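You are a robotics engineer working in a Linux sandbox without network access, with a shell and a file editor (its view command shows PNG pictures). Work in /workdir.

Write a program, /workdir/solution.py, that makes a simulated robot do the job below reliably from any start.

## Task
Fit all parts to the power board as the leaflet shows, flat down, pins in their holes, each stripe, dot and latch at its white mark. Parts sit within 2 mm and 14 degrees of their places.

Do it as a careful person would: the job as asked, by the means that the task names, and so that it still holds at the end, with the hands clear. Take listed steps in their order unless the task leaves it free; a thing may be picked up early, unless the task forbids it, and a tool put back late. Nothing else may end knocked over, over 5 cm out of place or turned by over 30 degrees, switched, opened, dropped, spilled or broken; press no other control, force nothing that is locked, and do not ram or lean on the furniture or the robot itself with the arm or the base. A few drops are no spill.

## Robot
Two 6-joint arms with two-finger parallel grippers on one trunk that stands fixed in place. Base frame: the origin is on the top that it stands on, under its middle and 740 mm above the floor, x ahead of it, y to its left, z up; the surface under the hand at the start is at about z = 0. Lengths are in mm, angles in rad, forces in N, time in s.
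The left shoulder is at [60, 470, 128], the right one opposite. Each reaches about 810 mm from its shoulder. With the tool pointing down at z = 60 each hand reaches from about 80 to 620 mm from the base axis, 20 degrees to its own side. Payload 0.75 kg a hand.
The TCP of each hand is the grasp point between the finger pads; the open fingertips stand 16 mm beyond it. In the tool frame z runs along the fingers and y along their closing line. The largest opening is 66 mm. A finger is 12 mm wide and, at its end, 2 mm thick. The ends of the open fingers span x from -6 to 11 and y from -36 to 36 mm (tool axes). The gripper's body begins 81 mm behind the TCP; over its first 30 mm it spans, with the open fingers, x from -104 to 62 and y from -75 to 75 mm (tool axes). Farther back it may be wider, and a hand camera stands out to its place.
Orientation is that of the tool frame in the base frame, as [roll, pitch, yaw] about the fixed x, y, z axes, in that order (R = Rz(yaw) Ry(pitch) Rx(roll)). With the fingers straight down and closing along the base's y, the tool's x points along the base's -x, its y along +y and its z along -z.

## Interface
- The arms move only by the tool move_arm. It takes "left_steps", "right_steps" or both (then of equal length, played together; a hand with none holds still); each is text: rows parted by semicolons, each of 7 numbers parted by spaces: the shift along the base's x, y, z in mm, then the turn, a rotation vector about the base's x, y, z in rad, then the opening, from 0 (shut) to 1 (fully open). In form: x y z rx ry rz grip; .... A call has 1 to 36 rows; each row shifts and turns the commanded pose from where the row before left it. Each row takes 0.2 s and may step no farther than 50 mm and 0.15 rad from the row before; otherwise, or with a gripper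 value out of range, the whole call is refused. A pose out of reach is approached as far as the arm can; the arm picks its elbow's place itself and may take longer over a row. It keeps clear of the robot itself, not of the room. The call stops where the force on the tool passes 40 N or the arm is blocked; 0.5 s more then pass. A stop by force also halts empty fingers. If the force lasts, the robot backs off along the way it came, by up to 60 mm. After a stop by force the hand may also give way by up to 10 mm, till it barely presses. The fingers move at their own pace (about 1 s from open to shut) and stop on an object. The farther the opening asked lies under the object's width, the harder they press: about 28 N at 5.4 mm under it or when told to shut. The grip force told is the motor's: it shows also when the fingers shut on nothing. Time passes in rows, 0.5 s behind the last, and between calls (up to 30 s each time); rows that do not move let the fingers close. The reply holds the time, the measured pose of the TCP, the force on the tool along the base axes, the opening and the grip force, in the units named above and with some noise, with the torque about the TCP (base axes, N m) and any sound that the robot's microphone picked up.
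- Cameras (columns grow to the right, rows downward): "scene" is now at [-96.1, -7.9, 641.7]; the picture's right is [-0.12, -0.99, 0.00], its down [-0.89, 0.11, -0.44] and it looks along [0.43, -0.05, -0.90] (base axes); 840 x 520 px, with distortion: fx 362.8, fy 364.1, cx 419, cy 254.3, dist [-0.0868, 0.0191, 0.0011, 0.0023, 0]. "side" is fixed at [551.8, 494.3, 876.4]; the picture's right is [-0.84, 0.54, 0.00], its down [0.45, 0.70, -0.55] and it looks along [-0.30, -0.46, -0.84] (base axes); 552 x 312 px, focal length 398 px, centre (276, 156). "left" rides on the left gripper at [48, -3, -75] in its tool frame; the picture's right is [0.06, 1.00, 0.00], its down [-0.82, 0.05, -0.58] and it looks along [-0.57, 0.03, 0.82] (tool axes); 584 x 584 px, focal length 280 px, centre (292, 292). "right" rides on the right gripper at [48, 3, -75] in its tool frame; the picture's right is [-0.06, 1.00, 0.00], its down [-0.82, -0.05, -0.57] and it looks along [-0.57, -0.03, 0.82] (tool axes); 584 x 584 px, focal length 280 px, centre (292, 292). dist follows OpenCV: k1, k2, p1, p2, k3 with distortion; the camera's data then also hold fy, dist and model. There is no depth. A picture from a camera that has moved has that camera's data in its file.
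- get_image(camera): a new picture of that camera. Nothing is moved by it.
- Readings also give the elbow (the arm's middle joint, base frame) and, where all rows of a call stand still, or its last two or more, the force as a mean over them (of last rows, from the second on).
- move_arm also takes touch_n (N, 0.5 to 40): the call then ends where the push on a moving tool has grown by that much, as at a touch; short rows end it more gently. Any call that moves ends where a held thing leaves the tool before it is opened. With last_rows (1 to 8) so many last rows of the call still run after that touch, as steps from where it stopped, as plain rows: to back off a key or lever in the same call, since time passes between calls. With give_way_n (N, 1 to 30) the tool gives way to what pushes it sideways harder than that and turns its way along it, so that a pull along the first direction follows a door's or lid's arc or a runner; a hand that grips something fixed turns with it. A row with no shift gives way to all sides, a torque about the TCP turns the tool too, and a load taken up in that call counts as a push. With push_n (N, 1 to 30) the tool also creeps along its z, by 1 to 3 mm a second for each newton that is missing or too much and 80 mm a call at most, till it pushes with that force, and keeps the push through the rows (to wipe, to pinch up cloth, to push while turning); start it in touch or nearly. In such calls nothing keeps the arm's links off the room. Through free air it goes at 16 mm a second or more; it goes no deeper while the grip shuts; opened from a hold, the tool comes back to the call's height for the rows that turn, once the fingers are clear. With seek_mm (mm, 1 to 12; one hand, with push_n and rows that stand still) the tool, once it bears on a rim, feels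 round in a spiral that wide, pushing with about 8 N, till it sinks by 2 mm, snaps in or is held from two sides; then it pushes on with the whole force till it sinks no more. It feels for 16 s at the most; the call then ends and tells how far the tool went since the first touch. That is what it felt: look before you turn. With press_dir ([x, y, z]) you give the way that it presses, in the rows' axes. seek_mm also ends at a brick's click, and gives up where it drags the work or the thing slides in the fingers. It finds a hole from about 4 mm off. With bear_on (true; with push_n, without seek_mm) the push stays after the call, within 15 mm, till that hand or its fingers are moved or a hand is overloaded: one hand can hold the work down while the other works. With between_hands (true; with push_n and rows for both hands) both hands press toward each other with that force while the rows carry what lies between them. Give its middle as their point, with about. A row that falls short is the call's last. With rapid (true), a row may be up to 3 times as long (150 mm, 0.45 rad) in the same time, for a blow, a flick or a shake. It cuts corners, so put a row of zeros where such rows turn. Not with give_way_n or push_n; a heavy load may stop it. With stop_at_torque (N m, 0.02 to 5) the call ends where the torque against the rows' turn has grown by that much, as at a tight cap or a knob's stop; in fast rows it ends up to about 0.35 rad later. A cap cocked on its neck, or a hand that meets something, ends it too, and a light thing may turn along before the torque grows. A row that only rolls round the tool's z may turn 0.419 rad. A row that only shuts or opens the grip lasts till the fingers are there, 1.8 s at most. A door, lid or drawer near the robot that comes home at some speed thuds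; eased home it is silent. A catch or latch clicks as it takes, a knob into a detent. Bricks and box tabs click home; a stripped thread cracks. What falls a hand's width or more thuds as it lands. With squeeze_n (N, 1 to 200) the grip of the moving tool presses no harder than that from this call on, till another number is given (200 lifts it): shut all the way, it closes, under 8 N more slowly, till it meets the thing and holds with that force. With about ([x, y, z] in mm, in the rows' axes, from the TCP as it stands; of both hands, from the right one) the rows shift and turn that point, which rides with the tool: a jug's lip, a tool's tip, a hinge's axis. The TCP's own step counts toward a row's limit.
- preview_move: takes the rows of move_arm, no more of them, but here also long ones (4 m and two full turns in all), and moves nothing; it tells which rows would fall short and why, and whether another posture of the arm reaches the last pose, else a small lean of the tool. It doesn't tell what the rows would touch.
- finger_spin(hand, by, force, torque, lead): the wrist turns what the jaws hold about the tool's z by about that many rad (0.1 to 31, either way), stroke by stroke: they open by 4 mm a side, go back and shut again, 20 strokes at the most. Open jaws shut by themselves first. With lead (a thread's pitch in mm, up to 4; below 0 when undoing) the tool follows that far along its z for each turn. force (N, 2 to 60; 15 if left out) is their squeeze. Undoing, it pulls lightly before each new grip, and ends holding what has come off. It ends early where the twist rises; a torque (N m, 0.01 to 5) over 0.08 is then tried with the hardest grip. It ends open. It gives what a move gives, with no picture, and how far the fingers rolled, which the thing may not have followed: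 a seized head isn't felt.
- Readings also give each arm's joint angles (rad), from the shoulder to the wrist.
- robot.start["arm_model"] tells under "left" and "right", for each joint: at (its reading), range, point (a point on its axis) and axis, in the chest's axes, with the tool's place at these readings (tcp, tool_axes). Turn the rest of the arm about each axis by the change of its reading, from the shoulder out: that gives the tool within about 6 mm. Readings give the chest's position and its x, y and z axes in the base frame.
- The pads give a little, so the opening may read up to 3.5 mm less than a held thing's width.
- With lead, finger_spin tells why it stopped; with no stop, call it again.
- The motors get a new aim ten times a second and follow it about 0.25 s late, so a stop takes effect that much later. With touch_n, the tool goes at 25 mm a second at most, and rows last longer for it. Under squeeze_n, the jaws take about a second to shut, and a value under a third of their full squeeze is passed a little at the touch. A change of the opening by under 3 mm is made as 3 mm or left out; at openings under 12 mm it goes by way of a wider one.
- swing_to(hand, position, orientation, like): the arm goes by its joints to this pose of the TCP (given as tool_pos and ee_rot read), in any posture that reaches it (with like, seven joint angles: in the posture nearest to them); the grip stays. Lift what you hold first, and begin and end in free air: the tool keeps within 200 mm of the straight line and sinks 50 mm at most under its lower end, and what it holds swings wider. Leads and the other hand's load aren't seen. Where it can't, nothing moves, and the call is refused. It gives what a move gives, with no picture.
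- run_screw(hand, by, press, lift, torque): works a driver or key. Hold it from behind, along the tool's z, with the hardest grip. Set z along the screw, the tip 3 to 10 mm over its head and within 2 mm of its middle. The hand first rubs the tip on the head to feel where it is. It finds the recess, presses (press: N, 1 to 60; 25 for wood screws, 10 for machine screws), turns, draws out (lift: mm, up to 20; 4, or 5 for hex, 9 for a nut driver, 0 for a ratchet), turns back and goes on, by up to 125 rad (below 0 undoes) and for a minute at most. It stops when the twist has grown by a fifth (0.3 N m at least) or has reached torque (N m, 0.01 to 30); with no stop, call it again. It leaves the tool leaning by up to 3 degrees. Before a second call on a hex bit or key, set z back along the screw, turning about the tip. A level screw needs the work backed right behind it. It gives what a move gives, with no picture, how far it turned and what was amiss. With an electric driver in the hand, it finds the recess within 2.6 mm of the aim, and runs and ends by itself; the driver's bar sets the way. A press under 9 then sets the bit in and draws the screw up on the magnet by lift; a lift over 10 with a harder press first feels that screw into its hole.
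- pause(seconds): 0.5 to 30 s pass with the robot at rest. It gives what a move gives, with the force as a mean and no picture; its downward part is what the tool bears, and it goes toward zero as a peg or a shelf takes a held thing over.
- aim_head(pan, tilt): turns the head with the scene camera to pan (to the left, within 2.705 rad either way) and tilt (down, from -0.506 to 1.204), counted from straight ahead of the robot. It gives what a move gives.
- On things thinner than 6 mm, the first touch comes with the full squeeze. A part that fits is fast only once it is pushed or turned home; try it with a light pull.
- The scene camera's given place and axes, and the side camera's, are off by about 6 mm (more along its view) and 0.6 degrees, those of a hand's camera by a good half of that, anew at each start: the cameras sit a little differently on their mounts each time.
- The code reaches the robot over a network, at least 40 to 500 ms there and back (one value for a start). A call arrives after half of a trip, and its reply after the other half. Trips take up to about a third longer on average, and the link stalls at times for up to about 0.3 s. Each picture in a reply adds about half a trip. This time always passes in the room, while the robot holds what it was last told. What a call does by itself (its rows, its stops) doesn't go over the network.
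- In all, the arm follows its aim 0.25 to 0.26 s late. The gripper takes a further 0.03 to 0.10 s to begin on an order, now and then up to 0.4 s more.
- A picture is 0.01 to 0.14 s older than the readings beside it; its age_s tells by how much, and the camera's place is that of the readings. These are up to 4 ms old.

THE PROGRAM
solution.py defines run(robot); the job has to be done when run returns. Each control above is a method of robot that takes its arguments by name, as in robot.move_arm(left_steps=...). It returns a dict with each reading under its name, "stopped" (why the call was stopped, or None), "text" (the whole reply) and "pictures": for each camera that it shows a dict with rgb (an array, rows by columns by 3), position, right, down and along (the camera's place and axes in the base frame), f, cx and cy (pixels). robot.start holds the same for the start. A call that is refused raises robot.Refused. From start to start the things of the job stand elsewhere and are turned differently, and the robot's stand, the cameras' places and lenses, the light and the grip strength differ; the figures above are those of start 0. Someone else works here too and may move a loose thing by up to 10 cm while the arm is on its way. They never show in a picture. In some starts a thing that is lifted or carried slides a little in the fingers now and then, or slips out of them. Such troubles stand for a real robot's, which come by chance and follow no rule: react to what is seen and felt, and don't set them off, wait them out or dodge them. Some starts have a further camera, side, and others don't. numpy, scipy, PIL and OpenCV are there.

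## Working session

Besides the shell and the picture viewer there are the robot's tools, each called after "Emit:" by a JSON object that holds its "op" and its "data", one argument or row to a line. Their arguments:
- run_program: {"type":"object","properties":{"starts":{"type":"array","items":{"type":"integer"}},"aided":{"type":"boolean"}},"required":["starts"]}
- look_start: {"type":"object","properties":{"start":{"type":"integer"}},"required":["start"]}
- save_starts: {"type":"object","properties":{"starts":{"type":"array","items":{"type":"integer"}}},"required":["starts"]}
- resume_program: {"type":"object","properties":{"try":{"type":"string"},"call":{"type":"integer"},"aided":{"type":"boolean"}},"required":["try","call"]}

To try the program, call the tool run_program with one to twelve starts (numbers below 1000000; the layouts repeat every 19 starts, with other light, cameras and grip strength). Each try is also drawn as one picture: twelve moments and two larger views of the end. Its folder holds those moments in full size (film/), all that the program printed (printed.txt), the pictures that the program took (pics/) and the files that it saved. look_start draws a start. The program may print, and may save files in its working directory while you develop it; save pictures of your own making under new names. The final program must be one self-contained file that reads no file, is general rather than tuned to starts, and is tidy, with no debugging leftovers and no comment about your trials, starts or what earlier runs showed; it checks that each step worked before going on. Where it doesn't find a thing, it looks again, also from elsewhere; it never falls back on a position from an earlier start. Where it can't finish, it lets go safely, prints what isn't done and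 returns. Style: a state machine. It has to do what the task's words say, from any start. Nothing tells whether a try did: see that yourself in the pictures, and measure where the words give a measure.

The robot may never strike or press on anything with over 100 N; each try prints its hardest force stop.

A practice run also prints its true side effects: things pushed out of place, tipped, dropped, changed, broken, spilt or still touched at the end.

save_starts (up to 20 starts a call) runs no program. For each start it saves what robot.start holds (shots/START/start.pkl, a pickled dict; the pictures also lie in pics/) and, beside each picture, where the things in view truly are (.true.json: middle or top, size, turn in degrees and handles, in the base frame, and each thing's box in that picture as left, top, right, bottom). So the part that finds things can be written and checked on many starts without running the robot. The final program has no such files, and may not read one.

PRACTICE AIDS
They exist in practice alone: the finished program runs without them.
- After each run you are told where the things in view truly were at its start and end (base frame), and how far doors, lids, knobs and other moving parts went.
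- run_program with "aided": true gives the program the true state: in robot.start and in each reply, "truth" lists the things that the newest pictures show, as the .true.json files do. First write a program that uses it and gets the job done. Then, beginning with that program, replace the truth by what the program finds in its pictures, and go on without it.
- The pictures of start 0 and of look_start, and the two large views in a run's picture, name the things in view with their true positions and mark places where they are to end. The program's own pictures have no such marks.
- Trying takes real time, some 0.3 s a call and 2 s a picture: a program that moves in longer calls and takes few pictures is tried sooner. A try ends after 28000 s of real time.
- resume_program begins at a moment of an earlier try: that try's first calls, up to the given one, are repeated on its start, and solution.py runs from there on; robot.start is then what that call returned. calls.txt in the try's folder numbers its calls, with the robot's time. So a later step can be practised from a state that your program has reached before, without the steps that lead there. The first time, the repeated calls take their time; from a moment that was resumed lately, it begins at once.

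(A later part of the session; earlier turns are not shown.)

```bash
cd /workdir/src; cat 70_job.py; cat ../dev/harness.py ../dev/go.sh ../dev/build.py
```

```text
# ---------------------------------------------------------------- the job

# Doubts of a part's pose (mm, rad): one that rests, in the base's axes, and one that is held, in the tool's.
RESTING = (1.5, 1.5, 0.2, 0.01, 0.01, 0.05)
GRIPPED = (0.4, 1.0, 0.4, 0.02, 0.04, 0.02)
SLIPPED = (3.0, 1.0, 3.0, 0.05, 0.3, 0.05)
SURVEY_SPOTS = [(120, 60), (130, 230), (120, 360), (-20, 370), (-160, 330), (-200, 200), (-190, 60)]


class Job:
    """The state machine. Each state is a method that does one step, checks it and gives the next state."""
    PATIENCE = 10  # setbacks over one place

    def __init__(self, robot):
        self.robot, self.rng, self.print = robot, np.random.default_rng(0), Print()
        self.arms = [Arm(robot, name) for name in SIDES]
        self.room = self.arm = self.place = self.part = self.step = None
        self.hold = None  # the part's pose in the tool frame, while it is held
        self.setbacks = collections.Counter()
        self.shunned = collections.defaultdict(list)  # for each kind, where a close look did not find it
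        self.reviews = 0

    def run(self):
        state = self.prepare
        while state:
            note(state=state, job=self) #D
            try:
                state = state()
            except (Setback, self.robot.Refused) as setback:
                note('SETBACK', state.__name__, setback) #D
                self.setbacks[self.place] += 1
                state = self.recover if self.setbacks[self.place] < 2 * self.PATIENCE else self.finish

    # ------------------------------------------------------------ looking

    def use(self, arm):
        """Makes this arm the one at work, and parks the other."""
        if self.arm not in (None, arm):
            self.arm.travel(self.room.blocks(), Arm.PARK)
        self.arm = arm

    def look_at(self, target, ranges, cost):
        """A view of the target from a posture that is free, easy and cheap by this cost of joints and eye."""
        arm, blocks = self.arm, self.room.blocks()
        wary = blocks + [slab(pose(), (2000, 2000), 35)]
        q, eyes = arm.viewpoints(target, ranges, self.rng)
        costs = arm.strain(q) + cost(np.nan_to_num(q), unit(eyes - target))
        for _ in range(8):
            k, _ = cheapest(costs, lambda some: np.where(arm.clearance(wary, q[some]) < AMPLE, np.inf, 0))
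            path = None if k is None else arm.route(blocks, q[k])
            if path is not None:
                arm.move(path)
                return arm.look()
            costs[k] = np.inf
        raise Setback('no view')

    def look_down_at(self, target):
        return self.look_at(target, (250, 280), lambda q, up: 0.15 * abs(q - self.arm.q).max(1) + 8 * (1 - up[:, 2]))

    def look_round(self, target, count, views=(), steep=0.75):
        """Close views of the target, each from another side."""
        views = list(views)

        def cost(q, up):
            alike = sum((up @ unit(view.pose[:3, 3] - target)).clip(0) ** 6 for view in views)
            return 0.2 * abs(q - self.arm.q).max(1) + 2.5 * alike + 8 * (steep - up[:, 2]).clip(0)

        while len(views) < count:
            views.append(self.look_at(target, (130, 160), cost))
        return views

    def sweep(self, arm):
        """Views from above of this arm's half of the work area."""
        self.use(arm)
        return [self.look_down_at(carry(self.room.station, (x, y * arm.side, 10))) for x, y in SURVEY_SPOTS]

    def seek_board(self, view):
        """The camera's pose over the board, which may be well off its guess, or None."""
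        board, told = self.room.board, view.pose
        _, found, scale = self.print.search(view, board, 60, np.radians(np.arange(-9, 10, 3)), (0.88, 0.94, 1, 1.06, 1.13))
        found[:3, 3] = told[:3, 3] + (found[:3, 3] - told[:3, 3]) / scale
        view.pose = board @ inv(found) @ told
        points, _ = self.print.register(view, board, (20, 0.1))
        camera, view.pose = inv(board) @ view.pose, told
        return camera if len(points) > 25 else None

    def loose(self, kind):
        return [part for part in self.room.parts if part.shape.kind == kind and not part.place]

    def open_places(self):
        return [place for place in PLACES if all(part.place != place for part in self.room.parts)]

    def discover(self, chart, kind, count, *barred):
        known = [part.block for part in self.room.parts] + self.room.fixtures() + self.shunned[kind] + list(barred)
        found = chart.find(shapes()[kind], count, known + [slab(pose(), (25, 900), 100)], self.rng)
        note('found', kind, [(p.shape.kind[:7], round(p.quality, 1), p.middle.round()) for p in found]) #D
        self.room.parts += found

    # ------------------------------------------------------------ states: getting to know the place

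    def prepare(self):
        """Parks the arms, and finds the board and the station with the head's camera."""
        for arm in self.arms:
            arm.swing(Arm.PARK)
        self.arm = None
        for pan, tilt in ((0, 1.1), (0.3, 1.0), (-0.3, 1.0), (0, 0.85)):
            self.robot.aim_head(pan=pan, tilt=tilt)
            view = View(self.robot.get_image(camera='scene')['pictures']['scene'])
            score, board, _ = self.print.search(view, pose(p=(310, 0, BOARD_Z)), 180, np.radians(np.arange(0, 360, 4)))
            if score > 0.6:
                view.gain = balance([view], board)
                station, share = find_station([view], 2.0, np.radians(np.arange(-20, 21)))
                if share > 0.6:
                    self.room = Room(station, board)
                    return self.calibrate
        raise Setback('the board is not to be seen')

    def calibrate(self):
        """Learns where the hands truly are from their views of the board, and surveys the parts."""
        sightings, views = [], {}
        for arm in self.arms:
            self.use(arm)
            mine = []

            def cost(q, up):
                apart = lengths((q[:, None] - [view.q for view in mine + [arm]]) * [2, 1, 1, 1, 1, 0.6]).min(1)
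                return 0.5 * abs(q - arm.q).max(1) - apart.clip(0, 1.2) * bool(mine) + 3 * (0.75 - up[:, 2]).clip(0)

            for _ in range(14):
                target = carry(self.room.board, self.rng.uniform(-1, 1, 3) * (50, 30, 0))
                view = self.look_at(target, (230, 270) if len(mine) < 2 else (170, 240), cost)
                camera = self.seek_board(view)
                if camera is not None:
                    mine.append(view)
                    sightings.append((arm, view.q, camera))
                    self.room.board, misses = calibrate(self.arms, sightings, self.room.board)
                    if (misses[-len(mine):] < 3).sum() >= 8:
                        break
            else:
                raise Setback('the arm could not be measured')
            note('calibrated', arm.name, misses.round(1)) #D
            arm.gain = balance(mine, self.room.board)
            views[arm] = mine + self.sweep(arm)
        for arm, view in ((arm, view) for arm in views for view in views[arm]):
            view.tool, view.gain = arm.tool_at(view.q), arm.gain
            view.pose = view.tool @ arm.mount
        self.views = sum(views.values(), [])
        return self.survey

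    def survey(self):
        """Finds the station's edges and the parts in the views."""
        views, self.views = self.views, None
        self.room.station, _ = find_station(views, 1.0, yaw_of(self.room.station) + np.radians(np.arange(-3, 3.1, 0.25)))
        chart = Chart(self.room, views)
        for kind in KINDS:
            lacking = sum(place.kind == kind for place in PLACES) - len(self.loose(kind))
            if lacking > 0:
                self.discover(chart, kind, lacking, Block(self.room.board, (*BOARD_HALF + 14, 60)))
        return self.choose

    # ------------------------------------------------------------ states: one part

    def choose(self):
        """Takes the next place of the leaflet, and the nearest part for it."""
        places = [place for place in self.open_places() if self.setbacks[place] < self.PATIENCE]
        if not places:
            return self.review
        self.place = places[0]
        seat = (self.room.board @ self.place.pose)[:3, 3]
        self.part = min(self.loose(self.place.kind), default=None,
                        key=lambda part: norm(part.middle - seat) - 300 * part.named)
        return self.examine if self.part else self.search

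    def search(self):
        """Looks for a part that is not where it was: round that spot first, then everywhere."""
        kind = self.place.kind
        if self.part:
            spot = self.part.middle
            self.room.parts.remove(self.part)
            self.part, before = None, len(self.loose(kind))
            views = [self.look_down_at(spot * (1, 1, 0) + shift) for shift in 60 * rz(np.arange(3) * 2.1)[:, :, 0]]
            self.discover(Chart(self.room, views), kind, 1)
            if len(self.loose(kind)) > before:
                return self.choose
        if not self.loose(kind):
            self.room.parts = [part for part in self.room.parts if part.named or part.quality > 2.5]
            arms = sorted(self.arms, key=lambda arm: arm is not self.arm)
            views = [view for arm in arms for view in [*self.sweep(arm), self.look_down_at(self.room.board[:3, 3])]]
            self.discover(Chart(self.room, views), kind, 1)
        if not self.loose(kind):
            self.shunned[kind].clear()
            self.setbacks[self.place] += 2
            raise Setback(f'the {kind} is not to be seen')
        return self.choose

    def examine(self):
        """Finds from close by how the part lies."""
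        part, shape = self.part, self.part.shape
        step = plan(self.room, self.arms, part, self.place, self.rng)
        self.use(step.arm if step.cost < np.inf else self.arms[int(part.middle[1] < 0)])
        views = self.look_round(part.middle, 3)
        floor = float(self.room.floor_at(part.middle))
        where = views, shape, part.middle, 12, floor, self.rng, [part.pose]
        seen = identify(*where, rivals=not part.named)
        last = follow(views[-1:], seen.shape, seen.pose, RESTING, floor=floor)
        note('examined', seen.shape.kind, 'q %.1f last %.1f tilt %.0f' % (seen.quality, last.quality, np.degrees(np.arccos(seen.pose[2, 2]))), #D
             seen.middle, 'moved', seen.middle - part.middle, '%.0f' % np.degrees(turned_by(shape, seen.pose, part.pose)), fit=(seen.shape.kind, seen.pose, 3)) #D
        if min(seen.quality, last.quality + 0.7) < seen.shape.poor:
            self.shunned[shape.kind].append(Block(pose(p=part.middle), (8, 8, 40)))
            self.setbacks[self.place] += 1
            return self.search
        if seen.shape is not shape:
            part.shape, part.pose, part.named = seen.shape, seen.pose, True
            return self.choose
        upright = seen.pose[2, 2] > 0.8
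        if shape.round and shape.two_way and upright:
            part.spun = part.spun and part.named and part.pose[2, 2] > 0.8
            R = turn_onto(part.pose[:3, 2], seen.pose[:3, 2]) @ part.pose[:3, :3]
            seen.pose = pose(R, seen.pose[:3, 3])
        else:
            part.spun = True
        part.pose, part.quality, part.named, part.read = seen.pose, seen.quality, True, upright
        return self.grasp

    def grasp(self):
        """Takes the part, keeping it in sight on the way down, and lifts it."""
        part, shape = self.part, self.part.shape
        step = plan(self.room, self.arms, part, self.place, self.rng)
        if step.cost == np.inf:
            raise Setback('no way to grip it')
        self.use(step.arm)
        arm, floor = self.arm, float(self.room.floor_at(part.middle))
        note('plan', arm.name, 'cost %.1f' % step.cost, 'final' if step.final else 'rest %.0f' % step.end[2, 2], 'open %.1f' % step.opening, #D
             'closing', step.grip[:3, 1], 'tilt %.0f' % np.degrees(np.arccos(-(part.pose @ step.grip)[2, 2]))) #D

        def goal(height):
            tool = part.pose @ step.grip
            return moved(tool, height * way_out(tool))

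        def keep_in_sight():
            fit = follow([arm.look()], shape, part.pose, RESTING, floor=floor)
            note(' sight q %.1f' % fit.quality, gap(fit.pose, part.pose) * [1, 1, 1, 57, 57, 57], fit=(shape.kind, fit.pose, 1)) #D
            if fit.quality < shape.poor - 0.7:
                raise Setback('it is not where it was')
            part.pose = fit.pose

        arm.grip = step.opening
        arm.travel(self.room.blocks(), arm.joints_for(goal(HOVER)))
        keep_in_sight()
        arm.line(goal(16))
        keep_in_sight()
        for height in (6, 0):
            arm.nudge(gap(goal(height), arm.tool)[:3])
        miss = gap(arm.tool, goal(0))
        note(' arrived', miss[:3] @ arm.tool[:3, :3], miss[3:] * 57, 'dz %.1f' % miss[2], arm.reply[arm.name + '_wrist_force']) #D
        keep_in_sight()
        if miss[2] > 3.5:
            raise Setback('the fingers did not get down')
        hold = inv(arm.tool) @ part.pose
        arm.set_grip(0)
        self.hold = squared(shape, hold)
        note(' shut %.1f of %.1f' % (arm.opening, width_in(shape, inv(self.hold))), arm.reply[arm.name + '_grip_force']) #D
        if not self.holding():
            raise Setback('the fingers shut on nothing')
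        arm.line(moved(arm.tool, HOVER * EZ))
        self.see_hold(arm.look(), first=True)
        return self.carry

    def holding(self):
        """Whether the part is still between the fingers; if so, the room is told where it is."""
        if self.hold is not None and self.arm.opening < 5:
            self.hold = None
        if self.hold is None:
            self.arm.load = np.zeros((0, 3))
        else:
            self.arm.load, self.part.pose = carry(self.hold, self.part.shape.hull), self.arm.tool @ self.hold
        return self.hold is not None

    def see_hold(self, view, first=False):
        """Corrects by a view how the part sits in the fingers; gives how it seems to sit now."""
        if not self.holding():
            raise Setback('it slipped out')
        shape, tool, guess = self.part.shape, self.arm.tool, self.part.pose
        fit = follow([view], shape, guess, GRIPPED, tool[:3, :3], held=True)
        shift = norm(carry(fit.pose, shape.middle) - self.part.middle)
        slipped = fit.quality < 0.8 * self.part.quality or shift > 1.2
        note(' hold q %.1f' % fit.quality, np.kron(np.eye(2), tool[:3, :3].T) @ gap(fit.pose @ pose(p=shape.middle), guess @ pose(p=shape.middle)) * [1, 1, 1, 57, 57, 57], 'open %.1f' % self.arm.opening, fit=(shape.kind, fit.pose, 1)) #D
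        if slipped:
            fits = [follow([view], shape, moved(guess, spin=angle * tool[:3, 1]), SLIPPED, tool[:3, :3], held=True)
                    for angle in (0, -0.2, 0.2)]
            other = max(fits, key=lambda fit: fit.score)
            note('  slip? q %.1f' % other.quality, other.score / fit.score, np.kron(np.eye(2), tool[:3, :3].T) @ gap(other.pose @ pose(p=shape.middle), guess @ pose(p=shape.middle)) * [1, 1, 1, 57, 57, 57]) #D
            if other.score > 1.15 * fit.score:
                fit = other
        if first or slipped:
            self.hold, self.part.quality = inv(tool) @ fit.pose, fit.quality
            self.holding()
        return inv(tool) @ fit.pose

    def carry(self):
        """Decides where the held part goes, and brings it over there."""
        arm, part = self.arm, self.part
        self.step = Planner(self.room, self.arms, part, self.place, arm).first_step()
        note('carry', 'cost %.1f' % self.step.cost, 'final' if self.step.final else 'rest %.0f' % self.step.end[2, 2], self.step.end[:3, 3]) #D
        if self.step.cost == np.inf:
            raise Setback('no way on with this grip')
        arm.travel(self.room.blocks(part), arm.joints_for(moved(self.step.end @ inv(self.hold), HOVER * EZ)))
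        return self.insert if self.step.final else self.set_down

    def let_go(self, room):
        arm = self.arm
        self.holding()
        arm.set_grip(width_in(self.part.shape, inv(self.hold)) + room)
        self.hold = None
        self.holding()
        arm.line(moved(arm.tool, HOVER * way_out(arm.tool)))

    def set_down(self):
        """Rests the part, so that it can be taken another way."""
        arm, end = self.arm, self.step.end
        self.see_hold(arm.look())
        arm.line(moved(end @ inv(self.hold), 14 * EZ))
        self.see_hold(arm.look())
        for height in (4, -0.7):
            arm.nudge(gap(moved(end @ inv(self.hold), height * EZ), arm.tool)[:3] * EZ)
        note(' down', gap(arm.tool @ self.hold, end) * [1, 1, 1, 57, 57, 57], arm.reply[arm.name + '_wrist_force']) #D
        self.let_go(PICK_ROOM)
        return self.examine

    def insert(self):
        """Lowers the part onto its holes, slides it till its pins drop in, and pushes it home."""
        arm, shape = self.arm, self.part.shape
        on_board = inv(self.room.board) @ self.step.end

        def aim():
            """The tool's pose at which the part would be seated, by a new view."""
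            view = arm.look()
            board, count = self.print.track(view, self.room.board, carry(self.room.board, on_board[:3, 3]), 3)
            note(' board', count, gap(board @ on_board, self.room.board @ on_board)[[0, 1, 5]] * [1, 1, 57]) #D
            if count < 3:
                raise Setback('the print is not to be seen')
            self.room.shift_board(board)
            hold = self.see_hold(view)
            note(' miss', gap(arm.tool @ hold, board @ on_board) * [1, 1, 1, 57, 57, 57], arm.reply[arm.name + '_wrist_force']) #D
            return board @ on_board @ inv(hold), gap(board @ on_board, arm.tool @ hold)[:3]

        arm.line(moved(aim()[0], 17 * EZ))
        for height in (8, 2):
            arm.nudge(aim()[1] + height * EZ)
        for attempt in range(10):
            way = aim()[1]
            if way[2] > -3.0:
                break
            way = way * (1, 1, 0) + self.rng.normal(0, 0.5, 3) * (1, 1, 0) * (attempt > 2)
            arm.nudge(way + 0.5 * unit(way), stride=0.7, push_n=3, press_dir=[0, 0, -1])
        else:
            raise Setback('the pins did not find their holes')
        arm.play([np.zeros(6)] * 6, push_n=8, press_dir=[0, 0, -1])
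        way = aim()[1]
        note('seated after', attempt, way) #D
        self.let_go(BOARD_ROOM)
        return self.check

    def seated(self, part, place, views):
        seat = self.room.board @ place.pose
        if part.shape.two_way and seat[:3, 0] @ part.pose[:3, 0] < 0:
            seat = seat @ pose(rz(np.pi))
        fit = locate(views, part.shape, carry(seat, part.shape.middle), 3, BOARD_Z, self.rng, [seat])
        miss = gap(fit.pose @ pose(p=part.shape.middle), seat @ pose(p=part.shape.middle))
        note('CHECK', place.label, 'q %.1f' % fit.quality, miss * [1, 1, 1, 57, 57, 57], fit=(part.shape.kind, fit.pose, len(views))) #D
        part.pose = fit.pose
        spin = not (part.shape.round and part.shape.two_way)
        return (fit.quality > part.shape.poor - 0.7 and norm(miss[:2]) < 1.8 and miss[2] < 1.8
                and turned_by(part.shape, fit.pose, seat, spin) < 0.22)

    def check(self):
        """Makes sure that the part sits flat at its place, the right way round."""
        views = self.look_round(self.part.middle, 2, [self.arm.look()], steep=0.8)
        if not self.seated(self.part, self.place, views):
            raise Setback('it does not sit right')
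        self.part.place = self.place
        return self.choose

    # ------------------------------------------------------------ states: setbacks and the end

    def recover(self):
        """Gets the hand clear, and takes the work up again."""
        if self.room is None or not self.room.parts and self.place is None:
            return self.prepare
        arm = self.arm
        if not self.holding() and arm.grip < 5:
            arm.set_grip(30)
        if arm.clearance(self.room.blocks(*[self.part] * self.holding()), arm.q) < AMPLE:
            arm.line(moved(arm.tool, HOVER * way_out(arm.tool)))
        if self.holding():
            self.see_hold(arm.look())
            return self.carry
        return self.choose

    def review(self):
        return self.finish

    def finish(self):
        if self.room:
            self.arm.travel(self.room.blocks(), Arm.PARK)
        undone = [place.label for place in (self.open_places() if self.room else PLACES)]
        print('Not fitted: ' + ', '.join(undone) if undone else 'All parts are fitted.')


def squared(shape, hold):
    """How a part that lay so between the open fingers sits once they have shut on it."""
    closing = hold[1, :3]
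    if shape.round and abs(closing[2]) < 0.7:
        normal = unit(closing * (1, 1, 0))
    else:
        normal = np.sign(closing) * (abs(closing) == abs(closing).max())
    R = turn_onto(hold[:3, :3] @ normal, EY) @ hold[:3, :3]
    across = (shape.hull - shape.middle) @ R[1]
    middle = carry(hold, shape.middle) * (1, 0, 1) - EY * (across.max() + across.min()) / 2
    return pose(R, middle - R @ shape.middle)


def run(robot):
    Job(robot).run()
import pickle, time, os, glob, traceback
np.set_printoptions(precision=1,suppress=True,linewidth=190)
class Spy:
    def __init__(s,robot): s.r=robot; s.start=robot.start; s.Refused=robot.Refused; s.n=0; s.t=robot.start['time_s']
    def __getattr__(s,name):
        def f(**k):
            s.n+=1; out=getattr(s.r,name)(**k); s.t=out.get('time_s',s.t)
            if out.get('stopped') or 'out of reach' in out.get('text',''): note('STOP',out['text'][:400])
            return out
        return f
SPY=None; OUT=None; REC=None; T0=time.time(); STOP_AFTER=int(os.environ.get('STOP_AFTER',99))
def dump(job):
    ix=lambda L,x: None if x not in L else L.index(x)
    return dict(arms=[{k:v for k,v in a.__dict__.items() if k not in('robot','reply')} for a in job.arms],station=job.room.station,board=job.room.board,
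        parts=[dict(p.__dict__,shape=p.shape.kind,place=ix(PLACES,p.place)) for p in job.room.parts],arm=ix(job.arms,job.arm),place=ix(PLACES,job.place),part=ix(job.room.parts,job.part),
        hold=job.hold,step=job.step and dict(job.step.__dict__,arm=job.arms.index(job.step.arm)),extra=getattr(job,'dump_extra',lambda:None)())
def load(job,d):
    at=lambda L,i: None if i is None else L[i]
    for a,v in zip(job.arms,d['arms']): a.__dict__.update(v)
    job.room=Room(d['station'],d['board']); job.room.parts=[Part(**dict(p,shape=shapes()[p['shape']],place=at(PLACES,p['place']))) for p in d['parts']]
    job.arm,job.place,job.part,job.hold=at(job.arms,d['arm']),at(PLACES,d['place']),at(job.room.parts,d['part']),d['hold']
    job.step=d['step'] and Step(**dict(d['step'],arm=job.arms[d['step']['arm']]))
def note(*a,view=None,arm=None,fit=None,state=None,job=None):
    if SPY is None: return
    if view is not None: pickle.dump(('view',SPY.n,arm,{k:v for k,v in view.__dict__.items() if k!='rgb'}),REC)
    if fit is not None: pickle.dump(('fit',SPY.n,a[0],fit),REC)
    if state is not None:
        a=('==',state.__name__,job.place.label if job.place else '','t=%.0f cpu=%.0f real=%.0f'%(SPY.t,time.process_time(),time.time()-T0))
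        if job.room and job.room.parts: pickle.dump(('state',SPY.n,SPY.t,state.__name__,dump(job)),REC)
        if state.__name__=='choose' and sum(bool(p.place) for p in job.room.parts)>=LIMIT: raise SystemExit
        if time.time()-T0>REAL or os.path.exists('/workdir/STOP'): raise SystemExit
    if a: print(SPY.n,*[np.array(x) if isinstance(x,list) and x and isinstance(x[0],float) else x for x in a],file=OUT,flush=True)
    REC.flush()
def records(run):
    f=open(f'/workdir/runs/{run}/rec.pkl','rb')
    while True:
        try: yield pickle.load(f)
        except EOFError: return
def run(robot):
    global SPY,OUT,REC
    SPY=Spy(robot); OUT=open('out.txt','w'); REC=open('rec.pkl','wb'); job=Job(SPY)
    if robot.start['time_s']>0:
        r=[r for r in records(RESUME[0]) if r[0]=='state' and r[1]==RESUME[1]][-1]; load(job,r[4]); SPY.n=r[1]; job.prepare=getattr(job,r[3])
    try: job.run()
    except SystemExit: pass
    except Exception: note('CRASH',traceback.format_exc()); print(traceback.format_exc()[-600:])
    print('fitted',sum(bool(p.place) for p in job.room.parts),'setbacks',sum(job.setbacks.values()),'cpu %.0f'%time.process_time())
#!/bin/bash
# go.sh LIMIT REAL [RUN CALL]
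cd /workdir/dev; rm -f /workdir/STOP; (cat harness.py; echo "LIMIT=$1; REAL=$2; RESUME=('$3',${4:-0})") > /workdir/tmp/h.py; python3 build.py /workdir/tmp/h.py
import glob,sys,re
def core(debug=True):
    s=''.join(open(f).read() for f in sorted(glob.glob('/workdir/src/[0-9]*.py')))
    if not debug: s=''.join(l for l in s.splitlines(True) if not l.rstrip().endswith('#D'))
    return s
if __name__=='__main__':
    s=core()
    open('/workdir/dev/core.py','w').write(s)
    if len(sys.argv)>1:
        s=core(False) if sys.argv[1]=='final' else s+'\n\n'+open(sys.argv[1]).read()
        open('/workdir/solution.py','w').write(s)
    compile(s,'s','exec'); print(len(s.splitlines()),'lines')
```

```bash
cd /workdir/dev; export PYTHONPATH=.:$PYTHONPATH; ./go.sh 3 900
```

```text
2182 lines
```

Emit:
{"op": "run_program", "data": {
  "starts": [1,4,0]
}}

```text
start 1: the program ran to its end; ended at 683 s after 474 calls; force stops 0; side effects: none; picture: runs/014_start1/film.png
truly, at the start (base frame, mm): power board middle [360.0, -40.0, 19.0], turned -90.0 degrees; mains connector middle [185.0, 190.0, 5.0], turned -109.0 degrees; output connector middle [441.0, -329.0, 18.0], turned -90.0 degrees; backlight connector middle [261.0, -451.0, 5.0], turned -168.0 degrees; relay middle [173.0, 120.0, 10.0], turned -78.0 degrees; drum choke middle [240.0, -36.0, 15.0], turned -97.0 degrees; film capacitor middle [202.0, 41.0, 10.0], turned 71.0 degrees; film capacitor middle [355.0, 249.0, 22.0], turned 0.0 degrees; line choke middle [355.0, 195.0, 23.0], turned -90.0 degrees; small transformer middle [326.0, 138.0, 21.0], turned -123.0 degrees; large transformer middle [490.0, 138.0, 24.0], turned 146.0 degrees; small capacitor middle [152.0, -369.0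, 7.0], turned 24.0 degrees; small capacitor middle [499.0, -116.0, 14.0], turned 103.0 degrees; small capacitor middle [471.0, -369.0, 8.0], turned -180.0 degrees; small capacitor middle [515.0, -325.0, 12.0], turned 66.0 degrees; heat sink middle [484.0, 244.0, 27.0], turned 103.0 degrees
truly, at the end (base frame, mm): power board middle [360.0, -40.0, 19.0], turned -90.0 degrees; mains connector middle [274.0, 196.0, 20.0], turned -90.0 degrees; output connector middle [441.0, -329.0, 18.0], turned -90.0 degrees; backlight connector middle [261.0, -451.0, 5.0], turned -168.0 degrees; relay middle [173.0, 120.0, 10.0], turned -78.0 degrees; drum choke middle [240.0, -36.0, 15.0], turned -97.0 degrees; film capacitor middle [202.0, 41.0, 10.0], turned 73.0 degrees; film capacitor middle [355.0, 249.0, 22.0], turned 0.0 degrees; line choke middle [355.0, 195.0, 23.0], turned -90.0 degrees; small transformer middle [326.0, 138.0, 21.0], turned -123.0 degrees; large transformer middle [490.0, 138.0, 24.0], turned 146.0 degrees; small capacitor middle [152.0, -369.0, 7.0], turned 24.0 degrees; small capacitor middle [499.0, -116.0, 14.0], turned 103.0 degrees; small capacitor middle [471.0, -369.0, 8.0], turned -177.0 degrees; small capacitor middle [519.0, -316.0, 7.0], turned 24.0 degrees; heat sink middle [483.0, 244.0, 27.0], turned 103.0 degrees
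fitted 0 setbacks 0 cpu 76

start 4: the program ran to its end; ended at 686 s after 507 calls; force stops 0; side effects: none; picture: runs/014_start4/film.png
truly, at the start (base frame, mm): power board middle [360.0, -40.0, 19.0], turned -90.0 degrees; mains connector middle [252.0, 295.0, 6.0], turned -166.0 degrees; output connector middle [498.0, -323.0, 13.0], turned -124.0 degrees; backlight connector middle [299.0, -399.0, 5.0], turned -90.0 degrees; relay middle [121.0, 151.0, 10.0], turned 130.0 degrees; drum choke middle [195.0, -227.0, 7.0], turned -165.0 degrees; film capacitor middle [219.0, 73.0, 14.0], turned 9.0 degrees; film capacitor middle [355.0, 249.0, 22.0], turned 0.0 degrees; line choke middle [355.0, 195.0, 23.0], turned -90.0 degrees; small transformer middle [484.0, -28.0, 19.0], turned 166.0 degrees; large transformer middle [517.0, 178.0, 20.0], turned 30.0 degrees; small capacitor middle [150.0, -301.0, 7.0], turned -38.0 degrees; small capacitor middle [520.0, 37.0, 6.0], turned 151.0 degrees; small capacitor middle [355.0, -275.0, 22.0], turned 0.0 degrees; small capacitor middle [343.0, -431.0, 7.0], turned 92.0 degrees; heat sink middle [410.0, 308.0, 9.0], turned 179.0 degrees
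truly, at the end (base frame, mm): power board middle [360.0, -40.0, 19.0], turned -90.0 degrees; mains connector middle [309.0, 60.0, 28.0], turned -90.0 degrees; output connector middle [430.0, -311.0, 20.0], turned 56.0 degrees; backlight connector middle [299.0, -399.0, 5.0], turned -90.0 degrees; relay middle [121.0, 151.0, 10.0], turned 130.0 degrees; drum choke middle [195.0, -227.0, 7.0], turned -165.0 degrees; film capacitor middle [219.0, 73.0, 14.0], turned 9.0 degrees; film capacitor middle [355.0, 249.0, 22.0], turned 0.0 degrees; line choke middle [355.0, 195.0, 23.0], turned -90.0 degrees; small transformer middle [484.0, -28.0, 19.0], turned 166.0 degrees; large transformer middle [517.0, 178.0, 20.0], turned 30.0 degrees; small capacitor middle [150.0, -301.0, 7.0], turned -38.0 degrees; small capacitor middle [520.0, 37.0, 6.0], turned 151.0 degrees; small capacitor middle [355.0, -275.0, 22.0], turned 0.0 degrees; small capacitor middle [343.0, -431.0, 7.0], turned 92.0 degrees; heat sink middle [410.0, 308.0, 9.0], turned 179.0 degrees
fitted 1 setbacks 0 cpu 78

start 0: the program ran to its end; ended at 712 s after 476 calls; force stops 0; side effects: pb output is still touched; picture: runs/014_start0/film.png
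truly, at the start (base frame, mm): power board middle [310.0, 10.0, 19.0], turned -90.0 degrees; mains connector middle [134.0, 234.0, 5.0], turned -56.0 degrees; output connector middle [430.0, -327.0, 6.0], turned 178.0 degrees; backlight connector middle [94.0, -184.0, 5.0], turned -18.0 degrees; relay middle [70.0, 115.0, 10.0], turned -26.0 degrees; drum choke middle [164.0, -52.0, 14.0], turned -81.0 degrees; film capacitor middle [164.0, 124.0, 14.0], turned -134.0 degrees; film capacitor middle [314.0, 336.0, 9.0], turned -1.0 degrees; line choke middle [305.0, 245.0, 23.0], turned -90.0 degrees; small transformer middle [305.0, 191.0, 21.0], turned 90.0 degrees; large transformer middle [441.0, 122.0, 23.0], turned 29.0 degrees; small capacitor middle [173.0, -351.0, 7.0], turned 9.0 degrees; small capacitor middle [471.0, -191.0, 13.0], turned 84.0 degrees; small capacitor middle [447.0, -260.0, 15.0], turned 3.0 degrees; small capacitor middle [317.0, -327.0, 6.0], turned -163.0 degrees; heat sink middle [390.0, 301.0, 28.0], turned 0.0 degrees
truly, at the end (base frame, mm): power board middle [310.0, 10.0, 19.0], turned -90.0 degrees; mains connector middle [260.0, 109.0, 28.0], turned -90.0 degrees; output connector middle [307.0, -165.0, 62.0], turned -89.0 degrees; backlight connector middle [94.0, -184.0, 5.0], turned -18.0 degrees; relay middle [70.0, 115.0, 10.0], turned -26.0 degrees; drum choke middle [164.0, -52.0, 14.0], turned -81.0 degrees; film capacitor middle [164.0, 124.0, 14.0], turned -134.0 degrees; film capacitor middle [314.0, 336.0, 9.0], turned -1.0 degrees; line choke middle [305.0, 245.0, 23.0], turned -90.0 degrees; small transformer middle [305.0, 191.0, 21.0], turned 90.0 degrees; large transformer middle [441.0, 122.0, 23.0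], turned 29.0 degrees; small capacitor middle [173.0, -351.0, 7.0], turned 9.0 degrees; small capacitor middle [471.0, -191.0, 13.0], turned 84.0 degrees; small capacitor middle [447.0, -260.0, 15.0], turned 3.0 degrees; small capacitor middle [317.0, -327.0, 6.0], turned -163.0 degrees; heat sink middle [390.0, 301.0, 28.0], turned 0.0 degrees
fitted 1 setbacks 1 cpu 64
```

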